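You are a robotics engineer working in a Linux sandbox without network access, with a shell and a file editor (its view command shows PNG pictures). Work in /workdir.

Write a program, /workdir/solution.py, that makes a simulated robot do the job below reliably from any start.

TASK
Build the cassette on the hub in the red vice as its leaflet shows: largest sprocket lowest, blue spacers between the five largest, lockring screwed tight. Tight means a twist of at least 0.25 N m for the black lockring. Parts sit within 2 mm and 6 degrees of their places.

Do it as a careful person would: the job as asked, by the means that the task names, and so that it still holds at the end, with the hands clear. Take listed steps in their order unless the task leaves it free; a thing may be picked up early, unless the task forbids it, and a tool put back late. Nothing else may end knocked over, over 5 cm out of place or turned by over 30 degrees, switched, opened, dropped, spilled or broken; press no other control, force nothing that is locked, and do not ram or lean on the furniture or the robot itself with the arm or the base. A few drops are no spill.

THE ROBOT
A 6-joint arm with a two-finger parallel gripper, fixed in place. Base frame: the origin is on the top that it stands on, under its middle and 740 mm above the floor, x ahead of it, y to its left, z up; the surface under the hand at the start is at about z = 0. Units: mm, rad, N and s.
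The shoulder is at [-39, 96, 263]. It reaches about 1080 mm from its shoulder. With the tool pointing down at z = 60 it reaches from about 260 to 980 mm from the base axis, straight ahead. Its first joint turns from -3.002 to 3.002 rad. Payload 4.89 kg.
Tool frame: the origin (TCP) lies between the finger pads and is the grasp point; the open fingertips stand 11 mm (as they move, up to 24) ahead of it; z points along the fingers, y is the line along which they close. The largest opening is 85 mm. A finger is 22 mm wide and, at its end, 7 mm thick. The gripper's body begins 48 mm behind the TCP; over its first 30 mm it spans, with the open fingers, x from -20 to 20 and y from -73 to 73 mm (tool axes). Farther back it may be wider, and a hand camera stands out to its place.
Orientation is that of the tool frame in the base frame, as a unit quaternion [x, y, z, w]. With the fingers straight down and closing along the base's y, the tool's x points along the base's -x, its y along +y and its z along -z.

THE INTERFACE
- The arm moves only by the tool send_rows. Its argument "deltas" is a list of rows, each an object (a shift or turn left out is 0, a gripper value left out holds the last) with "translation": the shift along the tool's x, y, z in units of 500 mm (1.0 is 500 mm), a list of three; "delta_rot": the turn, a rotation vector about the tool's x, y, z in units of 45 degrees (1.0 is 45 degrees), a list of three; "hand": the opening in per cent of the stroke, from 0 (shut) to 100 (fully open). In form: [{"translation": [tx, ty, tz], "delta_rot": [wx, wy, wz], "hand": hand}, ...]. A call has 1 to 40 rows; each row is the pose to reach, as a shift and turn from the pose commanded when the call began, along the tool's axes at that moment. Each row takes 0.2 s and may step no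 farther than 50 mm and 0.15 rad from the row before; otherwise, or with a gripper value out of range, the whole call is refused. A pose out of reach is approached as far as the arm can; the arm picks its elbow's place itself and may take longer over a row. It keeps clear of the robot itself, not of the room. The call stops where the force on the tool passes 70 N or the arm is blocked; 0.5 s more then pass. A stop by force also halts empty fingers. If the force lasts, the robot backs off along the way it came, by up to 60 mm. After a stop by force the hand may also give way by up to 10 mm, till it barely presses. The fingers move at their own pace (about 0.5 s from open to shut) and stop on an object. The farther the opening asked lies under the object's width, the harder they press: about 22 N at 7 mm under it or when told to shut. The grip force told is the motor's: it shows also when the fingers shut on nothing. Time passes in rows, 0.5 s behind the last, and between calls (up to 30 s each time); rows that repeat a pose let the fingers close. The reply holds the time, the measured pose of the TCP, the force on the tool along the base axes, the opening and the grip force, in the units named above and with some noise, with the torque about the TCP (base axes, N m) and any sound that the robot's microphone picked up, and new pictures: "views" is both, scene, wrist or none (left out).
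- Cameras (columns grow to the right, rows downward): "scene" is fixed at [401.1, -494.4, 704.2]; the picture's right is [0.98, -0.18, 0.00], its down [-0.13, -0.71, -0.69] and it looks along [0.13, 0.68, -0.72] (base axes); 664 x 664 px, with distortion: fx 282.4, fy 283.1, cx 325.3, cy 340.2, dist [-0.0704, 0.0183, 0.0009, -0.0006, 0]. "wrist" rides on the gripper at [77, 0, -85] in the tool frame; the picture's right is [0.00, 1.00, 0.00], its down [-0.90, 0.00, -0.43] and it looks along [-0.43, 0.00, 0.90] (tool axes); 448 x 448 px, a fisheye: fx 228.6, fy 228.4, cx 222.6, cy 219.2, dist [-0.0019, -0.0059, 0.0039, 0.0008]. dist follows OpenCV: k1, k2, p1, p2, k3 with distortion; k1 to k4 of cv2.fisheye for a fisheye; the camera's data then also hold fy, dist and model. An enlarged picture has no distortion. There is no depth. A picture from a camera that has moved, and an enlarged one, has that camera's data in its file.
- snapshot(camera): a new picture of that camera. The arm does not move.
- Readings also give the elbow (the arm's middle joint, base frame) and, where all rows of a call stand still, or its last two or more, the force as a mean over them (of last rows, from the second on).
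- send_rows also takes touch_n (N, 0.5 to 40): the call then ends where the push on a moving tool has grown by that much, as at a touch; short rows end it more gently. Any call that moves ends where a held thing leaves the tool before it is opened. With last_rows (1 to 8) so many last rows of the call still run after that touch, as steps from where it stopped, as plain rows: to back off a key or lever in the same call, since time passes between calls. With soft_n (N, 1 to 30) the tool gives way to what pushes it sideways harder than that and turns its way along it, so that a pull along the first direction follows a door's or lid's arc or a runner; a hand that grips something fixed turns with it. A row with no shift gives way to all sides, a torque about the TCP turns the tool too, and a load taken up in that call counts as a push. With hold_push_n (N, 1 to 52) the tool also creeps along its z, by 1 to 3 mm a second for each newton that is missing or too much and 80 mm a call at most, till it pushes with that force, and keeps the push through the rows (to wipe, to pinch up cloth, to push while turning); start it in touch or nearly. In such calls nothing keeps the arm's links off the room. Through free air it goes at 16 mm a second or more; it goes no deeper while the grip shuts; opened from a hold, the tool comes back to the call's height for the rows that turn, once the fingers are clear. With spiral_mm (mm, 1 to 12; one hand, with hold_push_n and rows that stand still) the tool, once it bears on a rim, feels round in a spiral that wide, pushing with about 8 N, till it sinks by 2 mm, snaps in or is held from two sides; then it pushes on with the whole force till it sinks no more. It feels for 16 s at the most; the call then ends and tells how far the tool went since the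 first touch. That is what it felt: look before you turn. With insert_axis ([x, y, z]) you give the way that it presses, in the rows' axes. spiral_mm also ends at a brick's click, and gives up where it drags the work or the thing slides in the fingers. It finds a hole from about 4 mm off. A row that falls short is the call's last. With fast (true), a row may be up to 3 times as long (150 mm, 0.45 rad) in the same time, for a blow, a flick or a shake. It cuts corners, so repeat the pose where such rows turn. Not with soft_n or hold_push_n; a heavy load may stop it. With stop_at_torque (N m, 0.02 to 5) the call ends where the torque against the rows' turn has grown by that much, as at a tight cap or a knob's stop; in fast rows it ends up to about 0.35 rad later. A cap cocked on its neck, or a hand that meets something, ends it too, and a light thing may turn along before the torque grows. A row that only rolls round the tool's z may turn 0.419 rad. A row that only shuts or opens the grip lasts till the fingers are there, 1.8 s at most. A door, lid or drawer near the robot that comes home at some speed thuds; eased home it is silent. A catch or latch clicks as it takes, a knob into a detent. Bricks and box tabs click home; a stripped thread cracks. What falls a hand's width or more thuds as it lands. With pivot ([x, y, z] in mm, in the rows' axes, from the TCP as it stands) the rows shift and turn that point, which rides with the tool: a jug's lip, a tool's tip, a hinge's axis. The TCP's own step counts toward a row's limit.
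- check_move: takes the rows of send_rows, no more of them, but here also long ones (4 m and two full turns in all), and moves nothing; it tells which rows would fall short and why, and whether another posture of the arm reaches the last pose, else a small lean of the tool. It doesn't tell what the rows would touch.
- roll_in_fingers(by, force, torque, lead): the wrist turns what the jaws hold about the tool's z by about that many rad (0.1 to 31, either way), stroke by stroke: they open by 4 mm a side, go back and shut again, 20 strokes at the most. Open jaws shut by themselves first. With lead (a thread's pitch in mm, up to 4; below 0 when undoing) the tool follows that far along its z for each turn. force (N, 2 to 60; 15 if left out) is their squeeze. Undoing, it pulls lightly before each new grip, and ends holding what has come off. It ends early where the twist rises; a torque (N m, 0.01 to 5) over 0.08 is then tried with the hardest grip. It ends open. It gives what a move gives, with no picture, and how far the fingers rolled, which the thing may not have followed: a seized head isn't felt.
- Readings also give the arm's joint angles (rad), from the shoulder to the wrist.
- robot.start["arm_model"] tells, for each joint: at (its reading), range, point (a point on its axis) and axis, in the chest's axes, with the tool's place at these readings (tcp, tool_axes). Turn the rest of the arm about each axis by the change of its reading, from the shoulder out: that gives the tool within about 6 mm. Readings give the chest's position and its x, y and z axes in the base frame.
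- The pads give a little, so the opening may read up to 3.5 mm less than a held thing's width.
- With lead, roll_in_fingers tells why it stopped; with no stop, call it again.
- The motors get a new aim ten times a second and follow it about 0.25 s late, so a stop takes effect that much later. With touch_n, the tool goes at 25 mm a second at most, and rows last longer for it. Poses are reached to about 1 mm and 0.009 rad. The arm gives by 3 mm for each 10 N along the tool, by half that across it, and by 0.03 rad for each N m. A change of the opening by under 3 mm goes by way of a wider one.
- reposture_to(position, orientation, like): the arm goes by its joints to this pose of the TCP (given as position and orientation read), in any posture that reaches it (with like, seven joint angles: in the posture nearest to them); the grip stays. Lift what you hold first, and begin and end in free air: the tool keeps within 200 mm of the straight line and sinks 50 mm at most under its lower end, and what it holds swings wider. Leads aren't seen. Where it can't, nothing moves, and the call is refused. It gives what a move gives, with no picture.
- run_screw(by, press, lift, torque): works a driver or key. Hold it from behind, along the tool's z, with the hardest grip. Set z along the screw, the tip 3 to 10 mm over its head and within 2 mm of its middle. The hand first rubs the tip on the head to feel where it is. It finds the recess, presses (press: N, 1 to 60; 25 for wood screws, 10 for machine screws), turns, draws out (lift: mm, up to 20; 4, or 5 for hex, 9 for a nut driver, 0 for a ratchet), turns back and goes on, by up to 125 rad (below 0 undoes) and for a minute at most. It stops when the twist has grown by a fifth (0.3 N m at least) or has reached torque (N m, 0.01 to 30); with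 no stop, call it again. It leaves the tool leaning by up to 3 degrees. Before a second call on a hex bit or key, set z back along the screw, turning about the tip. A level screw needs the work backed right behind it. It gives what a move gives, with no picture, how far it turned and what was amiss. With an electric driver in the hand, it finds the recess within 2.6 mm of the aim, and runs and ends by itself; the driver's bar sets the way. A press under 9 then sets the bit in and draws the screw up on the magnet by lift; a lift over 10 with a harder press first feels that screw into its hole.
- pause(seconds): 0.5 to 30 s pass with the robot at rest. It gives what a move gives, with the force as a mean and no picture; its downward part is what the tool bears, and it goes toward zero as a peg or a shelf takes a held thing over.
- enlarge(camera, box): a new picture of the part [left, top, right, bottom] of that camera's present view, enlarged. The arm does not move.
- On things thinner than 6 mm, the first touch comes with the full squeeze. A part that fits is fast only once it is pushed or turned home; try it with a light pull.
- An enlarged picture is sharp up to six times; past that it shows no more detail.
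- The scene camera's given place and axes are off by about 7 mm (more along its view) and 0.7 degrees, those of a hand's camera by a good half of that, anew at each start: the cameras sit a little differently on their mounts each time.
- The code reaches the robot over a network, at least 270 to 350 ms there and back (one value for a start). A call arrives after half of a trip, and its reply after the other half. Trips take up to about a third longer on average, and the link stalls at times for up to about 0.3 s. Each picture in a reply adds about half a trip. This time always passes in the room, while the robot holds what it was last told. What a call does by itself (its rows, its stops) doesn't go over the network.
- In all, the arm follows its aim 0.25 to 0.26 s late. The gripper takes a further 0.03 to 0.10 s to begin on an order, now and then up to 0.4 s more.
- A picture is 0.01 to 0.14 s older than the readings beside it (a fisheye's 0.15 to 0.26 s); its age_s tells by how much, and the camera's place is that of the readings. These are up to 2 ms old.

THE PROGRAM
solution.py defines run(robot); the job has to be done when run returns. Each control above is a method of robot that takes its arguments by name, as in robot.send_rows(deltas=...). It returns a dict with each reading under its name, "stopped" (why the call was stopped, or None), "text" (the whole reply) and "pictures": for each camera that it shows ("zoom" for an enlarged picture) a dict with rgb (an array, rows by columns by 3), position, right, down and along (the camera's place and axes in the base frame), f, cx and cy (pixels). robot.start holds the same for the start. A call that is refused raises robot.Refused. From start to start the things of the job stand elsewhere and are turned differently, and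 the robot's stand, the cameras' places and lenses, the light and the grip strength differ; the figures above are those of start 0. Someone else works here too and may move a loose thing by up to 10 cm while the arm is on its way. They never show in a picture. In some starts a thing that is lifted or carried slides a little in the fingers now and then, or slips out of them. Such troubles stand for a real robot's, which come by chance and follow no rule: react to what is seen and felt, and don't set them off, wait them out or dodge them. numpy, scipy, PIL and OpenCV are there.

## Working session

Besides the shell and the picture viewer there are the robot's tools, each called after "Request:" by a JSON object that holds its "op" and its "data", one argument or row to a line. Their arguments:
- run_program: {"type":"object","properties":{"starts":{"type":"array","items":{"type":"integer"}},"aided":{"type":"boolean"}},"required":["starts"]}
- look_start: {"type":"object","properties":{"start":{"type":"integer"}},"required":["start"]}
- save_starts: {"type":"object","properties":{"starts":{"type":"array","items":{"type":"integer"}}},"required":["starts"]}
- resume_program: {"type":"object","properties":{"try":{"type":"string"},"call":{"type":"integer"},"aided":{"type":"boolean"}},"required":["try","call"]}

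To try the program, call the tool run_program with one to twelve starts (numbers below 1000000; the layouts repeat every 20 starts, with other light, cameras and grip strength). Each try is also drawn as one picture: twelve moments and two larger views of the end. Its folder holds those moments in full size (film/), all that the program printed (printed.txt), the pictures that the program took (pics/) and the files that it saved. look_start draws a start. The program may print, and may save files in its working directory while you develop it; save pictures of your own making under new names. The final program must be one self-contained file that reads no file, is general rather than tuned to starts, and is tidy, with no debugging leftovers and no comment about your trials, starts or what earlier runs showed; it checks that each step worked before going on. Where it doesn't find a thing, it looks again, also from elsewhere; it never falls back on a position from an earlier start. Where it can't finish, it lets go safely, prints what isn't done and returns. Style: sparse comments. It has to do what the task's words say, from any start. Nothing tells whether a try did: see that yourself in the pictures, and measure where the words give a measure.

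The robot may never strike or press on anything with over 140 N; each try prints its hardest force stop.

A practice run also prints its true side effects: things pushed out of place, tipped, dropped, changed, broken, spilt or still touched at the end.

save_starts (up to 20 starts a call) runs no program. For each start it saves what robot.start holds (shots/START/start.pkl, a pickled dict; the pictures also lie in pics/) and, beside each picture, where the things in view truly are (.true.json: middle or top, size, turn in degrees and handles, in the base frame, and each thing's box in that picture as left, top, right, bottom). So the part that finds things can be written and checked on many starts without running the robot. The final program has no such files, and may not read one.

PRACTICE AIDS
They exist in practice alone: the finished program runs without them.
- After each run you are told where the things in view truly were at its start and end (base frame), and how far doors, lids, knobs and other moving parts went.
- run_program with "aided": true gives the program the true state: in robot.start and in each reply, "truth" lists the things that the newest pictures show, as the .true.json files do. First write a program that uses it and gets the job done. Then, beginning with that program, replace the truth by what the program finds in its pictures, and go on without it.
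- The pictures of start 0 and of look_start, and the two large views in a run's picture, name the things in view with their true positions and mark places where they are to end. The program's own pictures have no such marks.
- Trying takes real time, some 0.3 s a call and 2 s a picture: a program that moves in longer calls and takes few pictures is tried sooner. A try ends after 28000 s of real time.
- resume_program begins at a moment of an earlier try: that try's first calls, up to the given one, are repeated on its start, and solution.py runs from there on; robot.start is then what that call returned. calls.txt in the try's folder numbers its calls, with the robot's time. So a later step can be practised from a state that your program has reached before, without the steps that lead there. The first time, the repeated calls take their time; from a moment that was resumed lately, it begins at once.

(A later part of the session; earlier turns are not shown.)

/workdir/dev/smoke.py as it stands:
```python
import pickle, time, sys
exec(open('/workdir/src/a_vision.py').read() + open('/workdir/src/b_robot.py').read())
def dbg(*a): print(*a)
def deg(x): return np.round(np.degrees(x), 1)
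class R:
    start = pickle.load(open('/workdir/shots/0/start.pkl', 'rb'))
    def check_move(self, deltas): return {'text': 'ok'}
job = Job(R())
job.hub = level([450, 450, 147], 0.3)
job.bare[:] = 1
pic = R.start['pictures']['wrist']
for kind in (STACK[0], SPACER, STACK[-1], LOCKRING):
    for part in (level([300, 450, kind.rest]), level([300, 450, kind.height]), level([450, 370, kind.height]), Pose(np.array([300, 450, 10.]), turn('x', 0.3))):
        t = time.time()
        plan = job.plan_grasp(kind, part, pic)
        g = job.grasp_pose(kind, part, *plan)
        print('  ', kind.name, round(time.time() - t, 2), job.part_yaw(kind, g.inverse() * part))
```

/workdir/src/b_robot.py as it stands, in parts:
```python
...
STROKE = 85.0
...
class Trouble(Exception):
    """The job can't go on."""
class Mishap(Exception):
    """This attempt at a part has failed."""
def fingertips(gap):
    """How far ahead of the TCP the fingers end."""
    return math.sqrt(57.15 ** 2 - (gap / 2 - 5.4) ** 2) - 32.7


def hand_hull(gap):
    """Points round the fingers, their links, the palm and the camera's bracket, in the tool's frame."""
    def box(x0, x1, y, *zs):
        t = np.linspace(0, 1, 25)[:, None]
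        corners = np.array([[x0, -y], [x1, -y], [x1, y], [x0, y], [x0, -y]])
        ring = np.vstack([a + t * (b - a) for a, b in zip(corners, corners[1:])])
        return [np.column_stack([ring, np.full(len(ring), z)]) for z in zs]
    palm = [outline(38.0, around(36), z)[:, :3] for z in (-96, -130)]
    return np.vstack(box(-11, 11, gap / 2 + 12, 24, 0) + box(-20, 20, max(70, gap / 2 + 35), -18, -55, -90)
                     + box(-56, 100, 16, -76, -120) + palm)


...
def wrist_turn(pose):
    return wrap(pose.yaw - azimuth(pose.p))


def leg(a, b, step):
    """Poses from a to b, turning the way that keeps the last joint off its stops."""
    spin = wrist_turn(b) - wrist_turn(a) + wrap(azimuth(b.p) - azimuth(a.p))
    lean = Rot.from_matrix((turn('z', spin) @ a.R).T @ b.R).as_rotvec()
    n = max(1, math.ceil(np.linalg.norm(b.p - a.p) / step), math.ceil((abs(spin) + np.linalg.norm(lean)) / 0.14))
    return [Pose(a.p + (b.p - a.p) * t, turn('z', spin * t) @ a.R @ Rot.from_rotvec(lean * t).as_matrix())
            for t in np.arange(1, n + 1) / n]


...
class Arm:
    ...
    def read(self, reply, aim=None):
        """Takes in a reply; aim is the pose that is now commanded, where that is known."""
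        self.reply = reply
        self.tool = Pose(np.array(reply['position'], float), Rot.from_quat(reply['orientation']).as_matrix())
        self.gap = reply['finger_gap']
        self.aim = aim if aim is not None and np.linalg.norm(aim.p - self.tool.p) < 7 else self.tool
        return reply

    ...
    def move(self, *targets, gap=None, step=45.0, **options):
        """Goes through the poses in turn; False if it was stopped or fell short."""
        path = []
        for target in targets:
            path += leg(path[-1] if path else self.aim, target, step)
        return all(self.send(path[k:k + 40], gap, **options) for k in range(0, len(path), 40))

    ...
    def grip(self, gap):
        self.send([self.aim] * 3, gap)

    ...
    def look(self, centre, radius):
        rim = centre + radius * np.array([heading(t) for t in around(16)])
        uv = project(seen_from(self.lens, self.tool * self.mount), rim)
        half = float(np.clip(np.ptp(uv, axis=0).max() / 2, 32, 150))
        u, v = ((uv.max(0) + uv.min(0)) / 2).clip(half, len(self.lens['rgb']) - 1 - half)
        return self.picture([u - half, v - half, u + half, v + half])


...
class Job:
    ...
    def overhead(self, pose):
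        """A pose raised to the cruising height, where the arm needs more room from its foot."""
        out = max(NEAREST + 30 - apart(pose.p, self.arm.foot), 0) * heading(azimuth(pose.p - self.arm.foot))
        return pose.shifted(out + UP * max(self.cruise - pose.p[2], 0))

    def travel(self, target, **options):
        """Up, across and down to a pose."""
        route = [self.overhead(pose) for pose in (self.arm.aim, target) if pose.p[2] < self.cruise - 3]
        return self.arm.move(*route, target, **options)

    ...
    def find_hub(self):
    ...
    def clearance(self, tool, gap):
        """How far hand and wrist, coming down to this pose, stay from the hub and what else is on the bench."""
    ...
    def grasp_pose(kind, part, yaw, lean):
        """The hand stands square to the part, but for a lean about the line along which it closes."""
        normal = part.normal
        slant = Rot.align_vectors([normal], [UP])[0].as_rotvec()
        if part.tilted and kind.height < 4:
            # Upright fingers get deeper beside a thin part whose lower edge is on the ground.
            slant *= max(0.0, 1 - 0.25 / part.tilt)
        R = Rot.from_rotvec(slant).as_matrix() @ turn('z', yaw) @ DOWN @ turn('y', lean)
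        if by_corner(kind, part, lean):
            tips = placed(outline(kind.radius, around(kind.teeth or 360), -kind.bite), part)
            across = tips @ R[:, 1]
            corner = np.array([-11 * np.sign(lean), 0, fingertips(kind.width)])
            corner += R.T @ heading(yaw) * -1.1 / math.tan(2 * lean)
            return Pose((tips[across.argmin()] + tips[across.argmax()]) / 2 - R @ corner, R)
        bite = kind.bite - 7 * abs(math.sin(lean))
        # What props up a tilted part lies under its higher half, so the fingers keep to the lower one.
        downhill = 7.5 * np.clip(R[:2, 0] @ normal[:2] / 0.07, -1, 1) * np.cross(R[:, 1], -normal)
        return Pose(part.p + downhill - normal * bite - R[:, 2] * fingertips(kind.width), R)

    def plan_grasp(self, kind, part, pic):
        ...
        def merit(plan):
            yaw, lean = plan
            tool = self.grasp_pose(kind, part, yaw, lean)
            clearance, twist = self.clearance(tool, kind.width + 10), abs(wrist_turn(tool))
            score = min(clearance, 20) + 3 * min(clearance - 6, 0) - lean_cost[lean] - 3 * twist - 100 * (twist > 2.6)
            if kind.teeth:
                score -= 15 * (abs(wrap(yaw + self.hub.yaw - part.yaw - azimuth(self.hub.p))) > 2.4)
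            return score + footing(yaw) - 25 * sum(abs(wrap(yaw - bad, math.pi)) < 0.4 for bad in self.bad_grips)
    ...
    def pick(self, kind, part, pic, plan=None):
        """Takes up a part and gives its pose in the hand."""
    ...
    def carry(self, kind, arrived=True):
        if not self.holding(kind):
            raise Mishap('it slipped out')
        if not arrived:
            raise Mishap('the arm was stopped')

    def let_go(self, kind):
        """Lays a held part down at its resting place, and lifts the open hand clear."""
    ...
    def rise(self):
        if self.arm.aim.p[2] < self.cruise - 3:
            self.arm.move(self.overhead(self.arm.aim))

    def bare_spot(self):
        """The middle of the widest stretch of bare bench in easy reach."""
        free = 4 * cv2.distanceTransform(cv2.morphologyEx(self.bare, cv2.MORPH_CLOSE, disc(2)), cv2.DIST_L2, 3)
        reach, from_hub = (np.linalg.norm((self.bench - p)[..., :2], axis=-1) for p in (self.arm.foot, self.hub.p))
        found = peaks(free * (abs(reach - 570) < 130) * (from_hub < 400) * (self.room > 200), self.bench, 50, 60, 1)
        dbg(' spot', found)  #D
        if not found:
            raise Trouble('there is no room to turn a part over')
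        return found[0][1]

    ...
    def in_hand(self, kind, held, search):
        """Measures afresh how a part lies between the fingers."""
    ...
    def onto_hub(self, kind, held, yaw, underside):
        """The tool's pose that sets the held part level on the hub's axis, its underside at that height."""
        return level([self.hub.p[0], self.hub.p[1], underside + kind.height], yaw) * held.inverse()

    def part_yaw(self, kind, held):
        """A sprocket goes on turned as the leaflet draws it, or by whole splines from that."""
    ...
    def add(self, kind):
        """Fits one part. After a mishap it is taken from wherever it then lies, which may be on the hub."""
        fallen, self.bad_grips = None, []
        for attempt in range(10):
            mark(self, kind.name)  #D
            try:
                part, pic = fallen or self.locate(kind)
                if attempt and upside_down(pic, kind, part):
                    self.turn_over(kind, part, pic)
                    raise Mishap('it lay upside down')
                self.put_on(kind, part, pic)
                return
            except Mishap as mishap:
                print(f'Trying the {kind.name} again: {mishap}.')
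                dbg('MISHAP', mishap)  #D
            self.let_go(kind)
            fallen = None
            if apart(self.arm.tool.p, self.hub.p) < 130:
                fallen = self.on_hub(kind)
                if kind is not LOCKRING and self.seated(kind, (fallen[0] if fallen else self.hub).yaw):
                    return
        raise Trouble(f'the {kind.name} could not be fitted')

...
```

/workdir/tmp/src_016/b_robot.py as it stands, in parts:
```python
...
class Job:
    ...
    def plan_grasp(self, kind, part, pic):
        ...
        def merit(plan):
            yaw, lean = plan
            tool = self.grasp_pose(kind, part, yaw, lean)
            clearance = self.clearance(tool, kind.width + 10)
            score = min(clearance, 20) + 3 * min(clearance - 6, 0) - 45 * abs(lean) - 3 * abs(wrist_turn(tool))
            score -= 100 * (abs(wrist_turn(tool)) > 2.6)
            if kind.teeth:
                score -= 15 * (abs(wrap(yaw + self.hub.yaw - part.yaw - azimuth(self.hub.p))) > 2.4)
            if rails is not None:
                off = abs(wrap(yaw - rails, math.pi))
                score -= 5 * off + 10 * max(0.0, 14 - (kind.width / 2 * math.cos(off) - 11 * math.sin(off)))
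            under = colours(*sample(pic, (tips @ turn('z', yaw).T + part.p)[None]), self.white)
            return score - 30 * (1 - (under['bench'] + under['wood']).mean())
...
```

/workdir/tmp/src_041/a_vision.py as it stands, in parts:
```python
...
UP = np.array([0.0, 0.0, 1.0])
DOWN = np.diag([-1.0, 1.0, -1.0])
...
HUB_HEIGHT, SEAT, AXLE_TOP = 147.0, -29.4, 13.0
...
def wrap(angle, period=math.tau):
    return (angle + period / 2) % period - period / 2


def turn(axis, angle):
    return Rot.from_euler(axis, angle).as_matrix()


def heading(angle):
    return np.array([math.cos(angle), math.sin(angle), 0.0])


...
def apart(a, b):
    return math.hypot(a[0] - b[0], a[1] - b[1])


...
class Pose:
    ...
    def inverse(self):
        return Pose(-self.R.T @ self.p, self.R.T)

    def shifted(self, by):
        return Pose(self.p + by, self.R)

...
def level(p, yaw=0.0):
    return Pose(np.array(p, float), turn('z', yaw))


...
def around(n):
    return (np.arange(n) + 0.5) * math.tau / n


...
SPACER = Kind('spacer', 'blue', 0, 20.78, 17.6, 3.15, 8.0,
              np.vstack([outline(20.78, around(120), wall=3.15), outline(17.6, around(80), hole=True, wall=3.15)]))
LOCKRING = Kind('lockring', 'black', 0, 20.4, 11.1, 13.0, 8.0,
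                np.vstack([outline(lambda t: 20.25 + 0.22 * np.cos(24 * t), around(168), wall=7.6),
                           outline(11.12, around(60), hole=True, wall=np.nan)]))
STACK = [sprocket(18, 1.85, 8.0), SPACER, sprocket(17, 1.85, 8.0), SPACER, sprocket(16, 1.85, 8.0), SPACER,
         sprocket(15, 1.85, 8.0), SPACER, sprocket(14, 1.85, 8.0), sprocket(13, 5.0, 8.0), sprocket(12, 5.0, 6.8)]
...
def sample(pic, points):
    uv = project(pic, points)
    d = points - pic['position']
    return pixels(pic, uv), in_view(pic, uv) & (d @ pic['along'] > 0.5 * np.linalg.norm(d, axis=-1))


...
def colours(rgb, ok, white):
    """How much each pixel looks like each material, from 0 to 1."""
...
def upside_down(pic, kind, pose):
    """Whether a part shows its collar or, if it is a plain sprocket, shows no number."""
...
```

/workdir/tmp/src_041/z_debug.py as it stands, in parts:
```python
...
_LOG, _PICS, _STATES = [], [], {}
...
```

View /workdir/tmp/a.png

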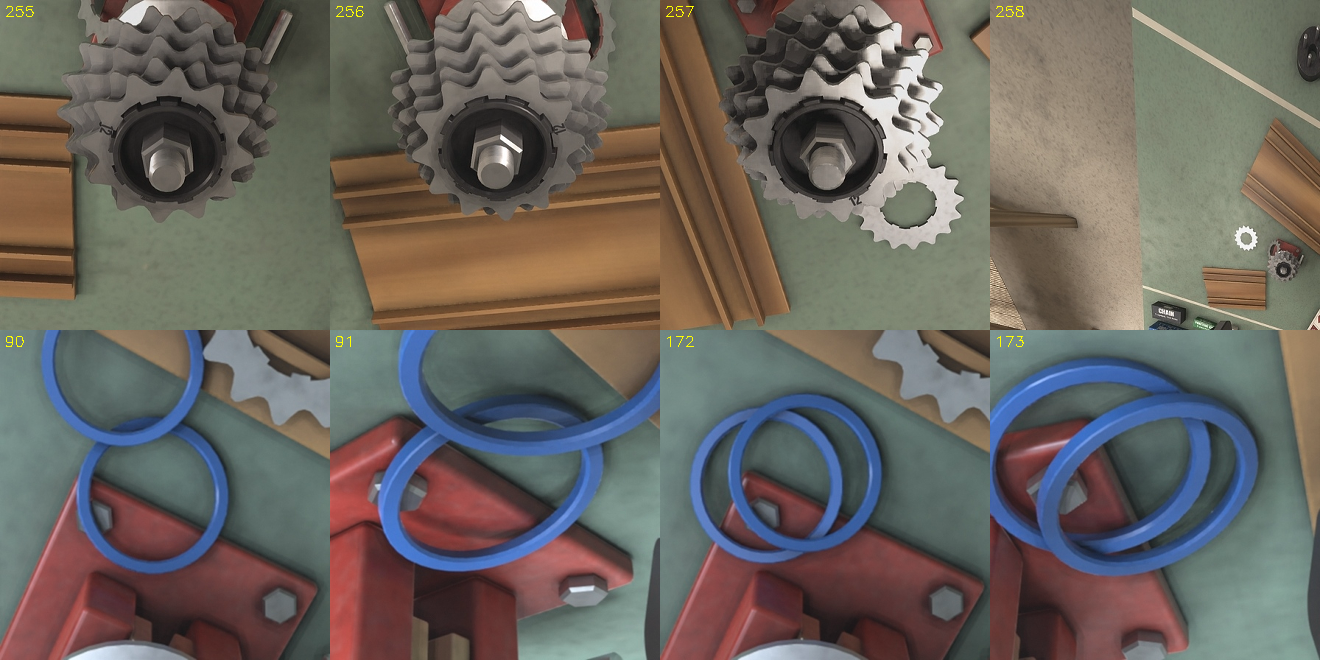

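```bash
cd /workdir && grep -B0 -A1 "again" runs/046_start4005/log.txt | grep -B1 "moved" | grep again | cut -c1-80 | head -20; python3 - <<'E'
s=open('src/b_robot.py').read()
old="""    def bare_spot(self):
"""
new='''    def drag_clear(self, kind, part):
        """Hooks the shut fingers into a fallen part and pulls it out onto the open bench, if there is a way."""
        arm = self.arm
        pic = arm.look(part.p, 140)
        lane = np.array([[[x, y, 0] for x in range(0, 140, 2)] for y in range(-30, 31, 2)])

        def openness(way):
            ground = colours(*sample(pic, lane @ turn('z', way).T + part.p * [1, 1, 0]), self.white)
            return ground['bench'].mean() - 4 * ground['wood'][10:-10].mean()
        way = max(around(36), key=openness)
        pull, over = 90 * heading(way), part.p + (kind.bore - 9) * heading(way) + (8 + 30 * part.tilt) * UP

        def hook(yaw, lean):
            R = turn('z', yaw) @ DOWN @ turn('y', lean)
            return Pose(over - R @ lower_edge(lean, 0), R)

        def merit(tool):
            return min(self.clearance(tool, 0), self.clearance(tool.shifted(pull), 0), 20) - strain(tool)
        hooks = sorted((hook(yaw, lean) for yaw in around(24) for lean in (0.4, 0.7, -0.4, -0.7)), key=merit)
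        tool = next(filter(arm.reaches, hooks[:-20:-1]), None)
        dbg(' drag', deg(way), openness(way), None if tool is None else (merit(tool), self.clearance(tool, 0), deg(tool.tilt)))  #D
        if tool is None or openness(way) < 0.4:
            return
        self.travel(self.overhead(tool), gap=0)
        if arm.move(tool, touch_n=8):
            for _ in range(4):
                arm.move(arm.aim.shifted(-30 * UP), step=2, touch_n=3)
                dbg('  hooked', arm.tool.p - tool.p + [0, 0, over[2]])  #D
                if not arm.move(arm.aim.shifted(pull / 4), step=5, touch_n=10):
                    break
            self.seen = [(kind, 1.0, part.p + arm.tool.p - tool.p - 7 * heading(way))]
        self.rise()
        raise Mishap('it lay too close to other things')

    def bare_spot(self):
'''
assert old in s
s=s.replace(old,new)
old="""def hand_hull(gap):
"""
new='''def lower_edge(lean, gap):
    """The middle of the fingertips' lowest edge when the hand leans, in the tool's frame."""
    return np.array([-11 * np.sign(lean), 0, fingertips(gap)])


def hand_hull(gap):
'''
s=s.replace(old,new)
old="""            corner = np.array([-11 * np.sign(lean), 0, fingertips(kind.width)])
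            corner += R.T @ heading(yaw) * -1.1 / math.tan(2 * lean)
"""
new="""            corner = lower_edge(lean, kind.width) - R.T @ heading(yaw) * 1.1 / math.tan(2 * lean)
"""
assert old in s
s=s.replace(old,new)
old="""def leg(a, b, step):
"""
new='''def strain(pose):
    """A cost that keeps the last joint near the middle of its range."""
    twist = abs(wrist_turn(pose))
    return 3 * twist + 100 * (twist > 2.6)


def leg(a, b, step):
'''
s=s.replace(old,new)
old="""            clearance, twist = self.clearance(tool, kind.width + 10), abs(wrist_turn(tool))
            score = min(clearance, 20) + 3 * min(clearance - 6, 0) - lean_cost[lean] - 3 * twist - 100 * (twist > 2.6)
"""
new="""            clearance = self.clearance(tool, kind.width + 10)
            score = min(clearance, 20) + 3 * min(clearance - 6, 0) - lean_cost[lean] - strain(tool)
"""
assert old in s
s=s.replace(old,new)
old="""                if attempt and upside_down(pic, kind, part):
"""
new="""                if attempt % 3 == 2 and part.p[2] < 45 and (part.tilted or apart(part.p, self.hub.p) < 115):
                    self.drag_clear(kind, part)
                if attempt and upside_down(pic, kind, part):
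"""
assert old in s
s=s.replace(old,new)
open('src/b_robot.py','w').write(s)
E
cat > tmp/x13.py <<'E'

# dev only: parts are dropped beside the vice and, once recovered, laid back
_put_on, _likely = Job.put_on, Job.likely
_T = dict(n=0, dropped=False, home=None, kind=None, skip=[])
def _put_on2(self, kind, part, pic):
    if _T['kind'] is None: return _put_on(self, kind, part, pic)
    arm = self.arm
    if apart(part.p, self.hub.p) < 1.5 and kind is LOCKRING: dbg('on the hub')
    held = self.pick(kind, part, pic)
    over = self.onto_hub(kind, held, self.part_yaw(kind, held), self.hub.p[2] + AXLE_TOP + 14)
    if not _T['dropped']:
        _T['home'] = (arm.aim.shifted(-12 * UP) * held)
        _T['skip'] = [p for p in _likely(self, kind) if apart(p, part.p) > 20] if kind is SPACER else []
        rng = np.random.default_rng(int(self.hub.p[0] * 1e4) + 977 * _T['n'])
        self.carry(kind, self.travel(over.shifted(rng.uniform(42, 75) * heading(rng.uniform(0, 6.28)))))
        arm.grip(STROKE)
        _T['dropped'] = True
        dbg('SABOTAGE', arm.tool.p)
        self.seen = []
        raise Mishap('it slipped out (sabotage)')
    self.carry(kind, self.travel(over.shifted(50 * over.R[:, 0] * [1, 1, 0])))
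    held = self.in_hand(kind, held, 10)
    home = _T['home']
    yaw = min(home.yaw + around(12), key=lambda y: abs(wrap((level(home.p, y) * held.inverse()).yaw - self._rail_yaw)))
    tool = level(home.p + (2 if kind is LOCKRING else 8) * UP, yaw) * held.inverse()
    self.travel(tool.shifted(20 * UP)); arm.move(tool, step=4, touch_n=4)
    arm.grip(min(STROKE, kind.width + 10)); self.rise(); self.resting = None
    self.seen = [(kind, 1.0, home.p)] + [(kind, 0.8, p) for p in _T['skip']]
_pick = Job.pick
def _pick2(self, kind, part, pic, plan=None):
    held = _pick(self, kind, part, pic, plan)
    if not _T['dropped']: self._rail_yaw = self.arm.tool.yaw
    return held
Job.pick, Job.put_on = _pick2, _put_on2
Job.likely = lambda self, kind: [p for p in _likely(self, kind) if not _T['dropped'] or all(apart(p, q) > 15 for q in _T['skip'])]
Job.to_do = property(lambda self: [_T['kind'] or STACK[0]])
DRILL = [SPACER] * 5 + [LOCKRING] * 2 + [STACK[4], STACK[8]]
def _build(self):
    _T.update(n=0, dropped=False, kind=None, skip=[])
    self.find_hub()
    self.add(STACK[0]); self.built.append(STACK[0])
    failed = []
    for n, kind in enumerate(DRILL):
        if kind in failed: continue
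        _T.update(n=n, dropped=False, kind=kind)
        t0, k0 = self.arm.reply['time'], len(_LOG)
        try:
            self.add(kind)
            out = 'OK'
        except Trouble as t:
            self.let_go(kind)
            failed.append(kind)
            out = 'FAILED ' + str(t)
        dbg('RESULT', kind.name[:2], sum(l.startswith('MISHAP') for l in _LOG[k0:]), round(self.arm.reply['time'] - t0), out)
    self.rise()
    raise Trouble('end of the drill')
Job.build = _build
def print(*a): pass
E
./build.sh debug tmp/x13.py; cat >> dev/smoke.py <<'E'
job.arm.look = lambda *a: pic
job.arm.send = lambda *a, **k: True
try: job.drag_clear(SPACER, level([400, 420, 4]))
except Mishap as m: print(m, job.seen[0][2])
E
python3 dev/smoke.py | tail -7
```

```text
 again [506.63 246.04   8.5 ] -0.1 16.1 0.3
 again [505.37 245.16   9.9 ] -1.6 11.9 0.26
 again [503.08 242.99  11.28] 0.0 12.0 0.28
 again [502.75 243.    11.3 ] -9.0 11.9 0.3
 again [506.73 241.94   5.78] 1.3 12.8 0.26
 again [504.24 245.05   9.88] 4.8 12.8 0.24
 again [503.21 243.49  11.01] -1.4 11.8 0.27
 again [508.45 243.87   5.41] -1.8 19.0 0.3
 again [497.76 238.53  14.57] -0.7 14.1 0.34
 again [497.64 222.7   17.45] -2.8 10.7 0.29
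 again [498.71 234.06   6.69] 0.8 11.5 0.28
 again [498.58 233.26   7.66] 1.0 13.1 0.3
 again [500.95 223.62  16.36] -2.5 8.0 0.3
 again [498.77 234.47   6.15] 2.9 11.8 0.32
 again [498.19 232.41   8.35] 1.6 11.9 0.26
 again [501.58 229.08  11.73] 4.3 11.4 0.27
 again [497.84 236.53   8.55] 8.3 10.9 0.27
   lockring 0.35 -1.3089969389957474
 drag 325.0 0.9801843 (2.6740536560542845, 3.101280815506623, np.float64(40.1))
  hooked [-95.75387434  36.89948728 382.60877653]
  hooked [-95.75387434  36.89948728 382.60877653]
  hooked [-95.75387434  36.89948728 382.60877653]
  hooked [-95.75387434  36.89948728 382.60877653]
it lay too close to other things [298.51206135 460.91452234 374.60877653]
```

Request:
{"op": "run_program", "data": {
  "starts": [4032,4005,4003,4019,4014,4007,4010,4016]
}}

```text
start 4032: the program ran to its end; ended at 1506 s after 595 calls; force stops 0; side effects: none; picture: runs/047_start4032/film.png
truly, at the start (base frame, mm): eighteen-tooth sprocket middle [282.0, 416.0, 15.0], turned 56.0 degrees; sprocket spacer middle [400.0, 680.0, 15.0], turned 32.0 degrees; seventeen-tooth sprocket middle [195.0, 475.0, 15.0], turned 56.0 degrees; sprocket spacer middle [549.0, 603.0, 15.0], turned 32.0 degrees; sixteen-tooth sprocket middle [109.0, 533.0, 15.0], turned 56.0 degrees; sprocket spacer middle [509.0, 666.0, 15.0], turned 32.0 degrees; fifteen-tooth sprocket middle [338.0, 499.0, 15.0], turned 56.0 degrees; sprocket spacer middle [469.0, 730.0, 15.0], turned 32.0 degrees; fourteen-tooth sprocket middle [251.0, 558.0, 15.0], turned 56.0 degrees; thirteen-tooth sprocket middle [165.0, 616.0, 16.0], turned 56.0 degrees; twelve-tooth sprocket middle [472.0, 566.0, 16.0], turned 32.0 degrees; black lockring middle [352.0,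 751.0, 7.0], turned 70.0 degrees
truly, at the end (base frame, mm): eighteen-tooth sprocket middle [277.0, 641.0, 119.0], turned 45.0 degrees; sprocket spacer middle [400.0, 680.0, 15.0], turned 32.0 degrees; seventeen-tooth sprocket middle [195.0, 475.0, 15.0], turned 56.0 degrees; sprocket spacer middle [297.0, 717.0, 2.0], turned 18.0 degrees; sixteen-tooth sprocket middle [110.0, 532.0, 15.0], turned 42.0 degrees; sprocket spacer middle [509.0, 666.0, 15.0], turned 32.0 degrees; fifteen-tooth sprocket middle [338.0, 499.0, 15.0], turned 56.0 degrees; sprocket spacer middle [469.0, 730.0, 15.0], turned 32.0 degrees; fourteen-tooth sprocket middle [210.0, 658.0, 15.0], turned 48.0 degrees; thirteen-tooth sprocket middle [164.0, 615.0, 16.0], turned 57.0 degrees; twelve-tooth sprocket middle [472.0, 566.0, 16.0], turned 32.0 degrees; black lockring middle [352.0, 751.0, 7.0], turned -111.0 degrees; sprocket rest middle [223.0, 517.0, 7.0], turned 56.0 degrees; leaflet middle [59.0, 832.0, 133.0], turned 43.0 degrees; ball ring middle [-49.0, 444.0, 8.0], turned 45.0 degrees; gear ring middle [15.0, 380.0, 15.0], turned 45.0 degrees

start 4005: the program ran to its end; ended at 2177 s after 794 calls; force stops 0; side effects: none; picture: runs/047_start4005/film.png
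truly, at the start (base frame, mm): eighteen-tooth sprocket middle [338.0, 154.0, 15.0], turned -2.0 degrees; sprocket spacer middle [727.0, 274.0, 15.0], turned -35.0 degrees; seventeen-tooth sprocket middle [342.0, 259.0, 15.0], turned -2.0 degrees; sprocket spacer middle [714.0, 106.0, 15.0], turned -35.0 degrees; sixteen-tooth sprocket middle [345.0, 362.0, 15.0], turned -2.0 degrees; sprocket spacer middle [757.0, 167.0, 15.0], turned -35.0 degrees; fifteen-tooth sprocket middle [438.0, 151.0, 15.0], turned -2.0 degrees; sprocket spacer middle [800.0, 229.0, 15.0], turned -35.0 degrees; fourteen-tooth sprocket middle [442.0, 256.0, 15.0], turned -2.0 degrees; thirteen-tooth sprocket middle [445.0, 359.0, 16.0], turned -2.0 degrees; twelve-tooth sprocket middle [650.0, 163.0, 16.0], turned -35.0 degrees; black lockring middle [685.0, 399.0, 7.0], turned 33.0 degrees; leaflet middle [521.0, 547.0, 133.0], turned 0.0 degrees; ball ring middle [180.0, 348.0, 8.0], turned 0.0 degrees; leaflet middle [-25.0, 542.0, 133.0], turned 0.0 degrees; large ball cage middle [85.0, 383.0, 3.0], turned 0.0 degrees
truly, at the end (base frame, mm): eighteen-tooth sprocket middle [550.0, 258.0, 119.0], turned -2.0 degrees; sprocket spacer middle [727.0, 274.0, 15.0], turned -35.0 degrees; seventeen-tooth sprocket middle [342.0, 259.0, 15.0], turned -2.0 degrees; sprocket spacer middle [593.0, 296.0, 6.0], turned 122.0 degrees; sixteen-tooth sprocket middle [350.0, 364.0, 15.0], turned -43.0 degrees; sprocket spacer middle [757.0, 167.0, 15.0], turned -35.0 degrees; fifteen-tooth sprocket middle [438.0, 151.0, 15.0], turned -2.0 degrees; sprocket spacer middle [800.0, 229.0, 15.0], turned -35.0 degrees; fourteen-tooth sprocket middle [440.0, 275.0, 15.0], turned 14.0 degrees; thirteen-tooth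 sprocket middle [445.0, 359.0, 16.0], turned -2.0 degrees; twelve-tooth sprocket middle [650.0, 163.0, 16.0], turned -35.0 degrees; black lockring middle [685.0, 399.0, 7.0], turned -27.0 degrees; sprocket rest middle [392.0, 258.0, 7.0], turned -2.0 degrees; leaflet middle [522.0, 551.0, 133.0], turned -1.0 degrees; gear ring middle [180.0, 258.0, 15.0], turned 0.0 degrees; ball ring middle [180.0, 348.0, 8.0], turned 0.0 degrees

start 4003: the program ran to its end; ended at 1390 s after 570 calls; force stops 0; side effects: cs lock on the floor; picture: runs/047_start4003/film.png
truly, at the start (base frame, mm): eighteen-tooth sprocket middle [378.0, 108.0, 15.0], turned -1.0 degrees; sprocket spacer middle [740.0, 321.0, 16.0], turned 8.0 degrees; seventeen-tooth sprocket middle [380.0, 212.0, 15.0], turned -1.0 degrees; sprocket spacer middle [846.0, 190.0, 16.0], turned 8.0 degrees; sixteen-tooth sprocket middle [381.0, 315.0, 15.0], turned -1.0 degrees; sprocket spacer middle [835.0, 264.0, 16.0], turned 8.0 degrees; fifteen-tooth sprocket middle [478.0, 106.0, 15.0], turned -1.0 degrees; sprocket spacer middle [824.0, 339.0, 16.0], turned 8.0 degrees; fourteen-tooth sprocket middle [480.0, 211.0, 15.0], turned -1.0 degrees; thirteen-tooth sprocket middle [481.0, 314.0, 16.0], turned -1.0 degrees; twelve-tooth sprocket middle [760.0, 188.0, 16.0], turned 8.0 degrees; black lockring middle [658.0, 393.0, 7.0], turned 27.0 degrees
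truly, at the end (base frame, mm): eighteen-tooth sprocket middle [599.0, 308.0, 119.0], turned 0.0 degrees; seventeen-tooth sprocket middle [380.0, 212.0, 15.0], turned -1.0 degrees; sprocket spacer middle [848.0, 188.0, 16.0], turned -21.0 degrees; sixteen-tooth sprocket middle [380.0, 315.0, 15.0], turned -46.0 degrees; sprocket spacer middle [835.0, 264.0, 16.0], turned 8.0 degrees; fifteen-tooth sprocket middle [478.0, 106.0, 15.0], turned -1.0 degrees; sprocket spacer middle [824.0, 339.0, 16.0], turned 8.0 degrees; fourteen-tooth sprocket middle [481.0, 210.0, 15.0], turned 164.0 degrees; thirteen-tooth sprocket middle [479.0, 315.0, 16.0], turned 1.0 degrees; twelve-tooth sprocket middle [760.0, 188.0, 16.0], turned 8.0 degrees; black lockring middle [550.0, -1009.0, -719.0], turned -88.0 degrees; sprocket rest middle [430.0, 212.0, 7.0], turned -1.0 degrees; planet cage middle [229.0, 218.0, 14.0], turned 0.0 degrees; gear ring middle [229.0, 308.0, 15.0], turned 0.0 degrees; ball ring middle [229.0, 398.0, 8.0], turned 0.0 degrees; leaflet middle [469.0, 580.0, 133.0], turned -1.0 degrees

start 4019: the program ran to its end; ended at 1746 s after 746 calls; force stops 0; side effects: none; picture: runs/047_start4019/film.png
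truly, at the start (base frame, mm): eighteen-tooth sprocket middle [178.0, 416.0, 15.0], turned 31.0 degrees; sprocket spacer middle [383.0, 666.0, 15.0], turned 65.0 degrees; seventeen-tooth sprocket middle [124.0, 506.0, 15.0], turned 31.0 degrees; sprocket spacer middle [550.0, 681.0, 15.0], turned 65.0 degrees; sixteen-tooth sprocket middle [70.0, 594.0, 15.0], turned 31.0 degrees; sprocket spacer middle [482.0, 713.0, 15.0], turned 65.0 degrees; fifteen-tooth sprocket middle [264.0, 468.0, 15.0], turned 31.0 degrees; sprocket spacer middle [415.0, 745.0, 15.0], turned 65.0 degrees; fourteen-tooth sprocket middle [209.0, 558.0, 15.0], turned 31.0 degrees; thirteen-tooth sprocket middle [156.0, 646.0, 16.0], turned 31.0 degrees; twelve-tooth sprocket middle [505.0, 608.0, 16.0], turned 65.0 degrees; black lockring middle [310.0, 871.0, 7.0], turned 57.0 degrees
truly, at the end (base frame, mm): eighteen-tooth sprocket middle [277.0, 642.0, 119.0], turned 45.0 degrees; sprocket spacer middle [383.0, 666.0, 15.0], turned 64.0 degrees; seventeen-tooth sprocket middle [123.0, 505.0, 15.0], turned 31.0 degrees; sprocket spacer middle [395.0, 599.0, 2.0], turned -35.0 degrees; sixteen-tooth sprocket middle [71.0, 593.0, 15.0], turned 75.0 degrees; sprocket spacer middle [482.0, 713.0, 15.0], turned 65.0 degrees; fifteen-tooth sprocket middle [263.0, 467.0, 15.0], turned 31.0 degrees; sprocket spacer middle [428.0, 743.0, 15.0], turned 48.0 degrees; fourteen-tooth sprocket middle [208.0, 556.0, 15.0], turned -13.0 degrees; thirteen-tooth sprocket middle [155.0, 645.0, 16.0], turned 31.0 degrees; twelve-tooth sprocket middle [505.0, 609.0, 16.0], turned 64.0 degrees; black lockring middle [272.0, 685.0, 38.0], turned -20.0 degrees; sprocket rest middle [166.0, 531.0, 7.0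], turned 31.0 degrees; gear ring middle [15.0, 380.0, 15.0], turned 45.0 degrees; planet cage middle [79.0, 317.0, 14.0], turned 45.0 degrees; ball ring middle [-48.0, 444.0, 8.0], turned 45.0 degrees

start 4014: the program ran to its end; ended at 2208 s after 923 calls; force stops 0; side effects: none; picture: runs/047_start4014/film.png
truly, at the start (base frame, mm): eighteen-tooth sprocket middle [357.0, 153.0, 15.0], turned -6.0 degrees; sprocket spacer middle [707.0, 296.0, 16.0], turned -21.0 degrees; seventeen-tooth sprocket middle [367.0, 258.0, 15.0], turned -6.0 degrees; sprocket spacer middle [736.0, 130.0, 16.0], turned -21.0 degrees; sixteen-tooth sprocket middle [377.0, 360.0, 15.0], turned -6.0 degrees; sprocket spacer middle [762.0, 200.0, 16.0], turned -21.0 degrees; fifteen-tooth sprocket middle [456.0, 143.0, 15.0], turned -6.0 degrees; sprocket spacer middle [789.0, 270.0, 16.0], turned -21.0 degrees; fourteen-tooth sprocket middle [467.0, 248.0, 15.0], turned -6.0 degrees; thirteen-tooth sprocket middle [477.0, 350.0, 16.0], turned -6.0 degrees; twelve-tooth sprocket middle [660.0, 170.0, 16.0], turned -21.0 degrees; black lockring middle [624.0, 393.0, 7.0], turned -112.0 degrees; ball ring middle [230.0, 348.0, 8.0], turned 0.0 degrees; leaflet middle [25.0, 542.0, 133.0], turned 0.0 degrees; gear ring middle [230.0, 258.0, 15.0], turned 0.0 degrees; large ball cage middle [135.0, 383.0, 3.0], turned 0.0 degrees
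truly, at the end (base frame, mm): eighteen-tooth sprocket middle [600.0, 258.0, 119.0], turned 1.0 degrees; sprocket spacer middle [705.0, 292.0, 16.0], turned -21.0 degrees; seventeen-tooth sprocket middle [369.0, 256.0, 15.0], turned -6.0 degrees; sprocket spacer middle [544.0, 256.0, 6.0], turned 127.0 degrees; sixteen-tooth sprocket middle [385.0, 352.0, 15.0], turned 35.0 degrees; sprocket spacer middle [759.0, 196.0, 16.0], turned -21.0 degrees; fifteen-tooth sprocket middle [457.0, 139.0, 15.0], turned -6.0 degrees; sprocket spacer middle [786.0, 266.0, 16.0], turned -21.0 degrees; fourteen-tooth sprocket middle [465.0, 256.0, 15.0], turned -97.0 degrees; thirteen-tooth sprocket middle [479.0, 348.0, 16.0], turned -6.0 degrees; twelve-tooth sprocket middle [657.0, 165.0, 16.0], turned -20.0 degrees; black lockring middle [626.0, 394.0, 7.0], turned 173.0 degrees; sprocket rest middle [419.0, 250.0, 7.0], turned -6.0 degrees; gear ring middle [230.0, 258.0, 15.0], turned 0.0 degrees; spacer rest middle [720.0, 213.0, 7.0], turned -21.0 degrees; planet cage middle [230.0, 168.0, 14.0], turned 0.0 degrees

start 4007: the program ran to its end; ended at 1958 s after 795 calls; force stops 0; side effects: none; picture: runs/047_start4007/film.png
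truly, at the start (base frame, mm): eighteen-tooth sprocket middle [365.0, 197.0, 15.0], turned 12.0 degrees; sprocket spacer middle [728.0, 318.0, 16.0], turned -18.0 degrees; seventeen-tooth sprocket middle [343.0, 300.0, 15.0], turned 12.0 degrees; sprocket spacer middle [763.0, 154.0, 16.0], turned -18.0 degrees; sixteen-tooth sprocket middle [322.0, 401.0, 15.0], turned 12.0 degrees; sprocket spacer middle [787.0, 225.0, 16.0], turned -18.0 degrees; fifteen-tooth sprocket middle [462.0, 217.0, 15.0], turned 12.0 degrees; sprocket spacer middle [810.0, 297.0, 16.0], turned -18.0 degrees; fourteen-tooth sprocket middle [441.0, 320.0, 15.0], turned 12.0 degrees; thirteen-tooth sprocket middle [420.0, 421.0, 16.0], turned 12.0 degrees; twelve-tooth sprocket middle [686.0, 190.0, 16.0], turned -18.0 degrees; black lockring middle [775.0, 435.0, 7.0], turned -6.0 degrees; leaflet middle [25.0, 592.0, 133.0], turned 0.0 degrees; ball ring middle [230.0, 398.0, 8.0], turned 0.0 degrees; large ball cage middle [135.0, 433.0, 3.0], turned 0.0 degrees; sliding clutch middle [135.0, 358.0, 4.0], turned 0.0 degrees
truly, at the end (base frame, mm): eighteen-tooth sprocket middle [600.0, 308.0, 119.0], turned 0.0 degrees; sprocket spacer middle [728.0, 318.0, 16.0], turned -18.0 degrees; seventeen-tooth sprocket middle [343.0, 300.0, 15.0], turned 12.0 degrees; sprocket spacer middle [764.0, 154.0, 16.0], turned -18.0 degrees; sixteen-tooth sprocket middle [330.0, 404.0, 15.0], turned -123.0 degrees; sprocket spacer middle [784.0, 226.0, 16.0], turned 117.0 degrees; fifteen-tooth sprocket middle [463.0, 217.0, 15.0], turned 12.0 degrees; sprocket spacer middle [810.0, 296.0, 16.0], turned -18.0 degrees; fourteen-tooth sprocket middle [563.0, 243.0, 4.0], turned 164.0 degrees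; thirteen-tooth sprocket middle [418.0, 421.0, 16.0], turned 11.0 degrees; twelve-tooth sprocket middle [688.0, 189.0, 16.0], turned -18.0 degrees; black lockring middle [774.0, 437.0, 7.0], turned 95.0 degrees; spacer rest middle [747.0, 238.0, 7.0], turned -18.0 degrees; sprocket rest middle [392.0, 310.0, 7.0], turned 12.0 degrees; leaflet middle [596.0, 591.0, 133.0], turned 0.0 degrees; valve core box middle [935.0, 223.0, 12.0], turned -5.0 degrees

start 4010: the program ran to its end; ended at 2020 s after 763 calls; force stops 0; side effects: none; picture: runs/047_start4010/film.png
truly, at the start (base frame, mm): eighteen-tooth sprocket middle [391.0, 112.0, 15.0], turned -16.0 degrees; sprocket spacer middle [788.0, 276.0, 15.0], turned 9.0 degrees; seventeen-tooth sprocket middle [420.0, 213.0, 15.0], turned -16.0 degrees; sprocket spacer middle [896.0, 146.0, 15.0], turned 9.0 degrees; sixteen-tooth sprocket middle [448.0, 312.0, 15.0], turned -16.0 degrees; sprocket spacer middle [884.0, 220.0, 15.0], turned 9.0 degrees; fifteen-tooth sprocket middle [487.0, 85.0, 15.0], turned -16.0 degrees; sprocket spacer middle [872.0, 294.0, 15.0], turned 9.0 degrees; fourteen-tooth sprocket middle [516.0, 186.0, 15.0], turned -16.0 degrees; thirteen-tooth sprocket middle [544.0, 285.0, 16.0], turned -16.0 degrees; twelve-tooth sprocket middle [810.0, 143.0, 16.0], turned 9.0 degrees; black lockring middle [771.0, 369.0, 7.0], turned -14.0 degrees; sprocket rest middle [468.0, 200.0, 7.0], turned -16.0 degrees
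truly, at the end (base frame, mm): eighteen-tooth sprocket middle [649.0, 258.0, 119.0], turned 0.0 degrees; sprocket spacer middle [806.0, 280.0, 14.0], turned -3.0 degrees; seventeen-tooth sprocket middle [417.0, 213.0, 15.0], turned -15.0 degrees; sprocket spacer middle [830.0, 159.0, 16.0], turned 12.0 degrees; sixteen-tooth sprocket middle [443.0, 314.0, 15.0], turned 120.0 degrees; sprocket spacer middle [623.0, 329.0, 2.0], turned -131.0 degrees; fifteen-tooth sprocket middle [487.0, 86.0, 15.0], turned -15.0 degrees; sprocket spacer middle [871.0, 294.0, 15.0], turned 9.0 degrees; fourteen-tooth sprocket middle [574.0, 294.0, 14.0], turned 126.0 degrees; thirteen-tooth sprocket middle [540.0, 287.0, 16.0], turned -15.0 degrees; twelve-tooth sprocket middle [810.0, 142.0, 16.0], turned 9.0 degrees; black lockring middle [851.0, 365.0, 7.0], turned 76.0 degrees; sprocket rest middle [465.0, 200.0, 7.0], turned -15.0 degrees; spacer rest middle [841.0, 213.0, 7.0], turned 9.0 degrees; leaflet middle [686.0, 533.0, 133.0], turned 0.0 degrees; gear ring middle [279.0, 258.0, 15.0], turned 0.0 degrees

start 4016: the program ran to its end; ended at 1037 s after 472 calls; force stops 0; side effects: none; picture: runs/047_start4016/film.png
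truly, at the start (base frame, mm): eighteen-tooth sprocket middle [281.0, 399.0, 15.0], turned 64.0 degrees; sprocket spacer middle [351.0, 703.0, 15.0], turned 52.0 degrees; seventeen-tooth sprocket middle [186.0, 445.0, 15.0], turned 64.0 degrees; sprocket spacer middle [517.0, 681.0, 15.0], turned 52.0 degrees; sixteen-tooth sprocket middle [94.0, 490.0, 15.0], turned 64.0 degrees; sprocket spacer middle [458.0, 727.0, 15.0], turned 52.0 degrees; fifteen-tooth sprocket middle [324.0, 489.0, 15.0], turned 64.0 degrees; sprocket spacer middle [399.0, 773.0, 15.0], turned 52.0 degrees; fourteen-tooth sprocket middle [230.0, 535.0, 15.0], turned 64.0 degrees; thirteen-tooth sprocket middle [137.0, 580.0, 16.0], turned 64.0 degrees; twelve-tooth sprocket middle [457.0, 620.0, 16.0], turned 52.0 degrees; black lockring middle [276.0, 778.0, 7.0], turned 63.0 degrees; leaflet middle [-330.0, 436.0, 133.0], turned 45.0 degrees; ball ring middle [-49.0, 444.0, 8.0], turned 45.0 degrees; large ball cage middle [-140.0, 401.0, 3.0], turned 45.0 degrees; sliding clutch middle [-87.0, 348.0, 4.0], turned 45.0 degrees
truly, at the end (base frame, mm): eighteen-tooth sprocket middle [277.0, 642.0, 119.0], turned 45.0 degrees; sprocket spacer middle [278.0, 695.0, 6.0], turned 94.0 degrees; seventeen-tooth sprocket middle [186.0, 445.0, 15.0], turned 64.0 degrees; sprocket spacer middle [519.0, 681.0, 15.0], turned 51.0 degrees; sixteen-tooth sprocket middle [94.0, 490.0, 15.0], turned 109.0 degrees; sprocket spacer middle [460.0, 728.0, 15.0], turned 51.0 degrees; fifteen-tooth sprocket middle [325.0, 489.0, 15.0], turned 64.0 degrees; fourteen-tooth sprocket middle [205.0, 594.0, 5.0], turned 17.0 degrees; thirteen-tooth sprocket middle [137.0, 580.0, 16.0], turned 64.0 degrees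; twelve-tooth sprocket middle [458.0, 621.0, 16.0], turned 51.0 degrees; black lockring middle [581.0, 908.0, 7.0], turned 39.0 degrees; sprocket rest middle [208.0, 490.0, 7.0], turned 64.0 degrees; spacer rest middle [434.0, 695.0, 7.0], turned 51.0 degrees; leaflet middle [105.0, 878.0, 133.0], turned 46.0 degrees; gear ring middle [15.0, 380.0, 15.0], turned 45.0 degrees; planet cage middle [79.0, 316.0, 14.0], turned 45.0 degrees
```

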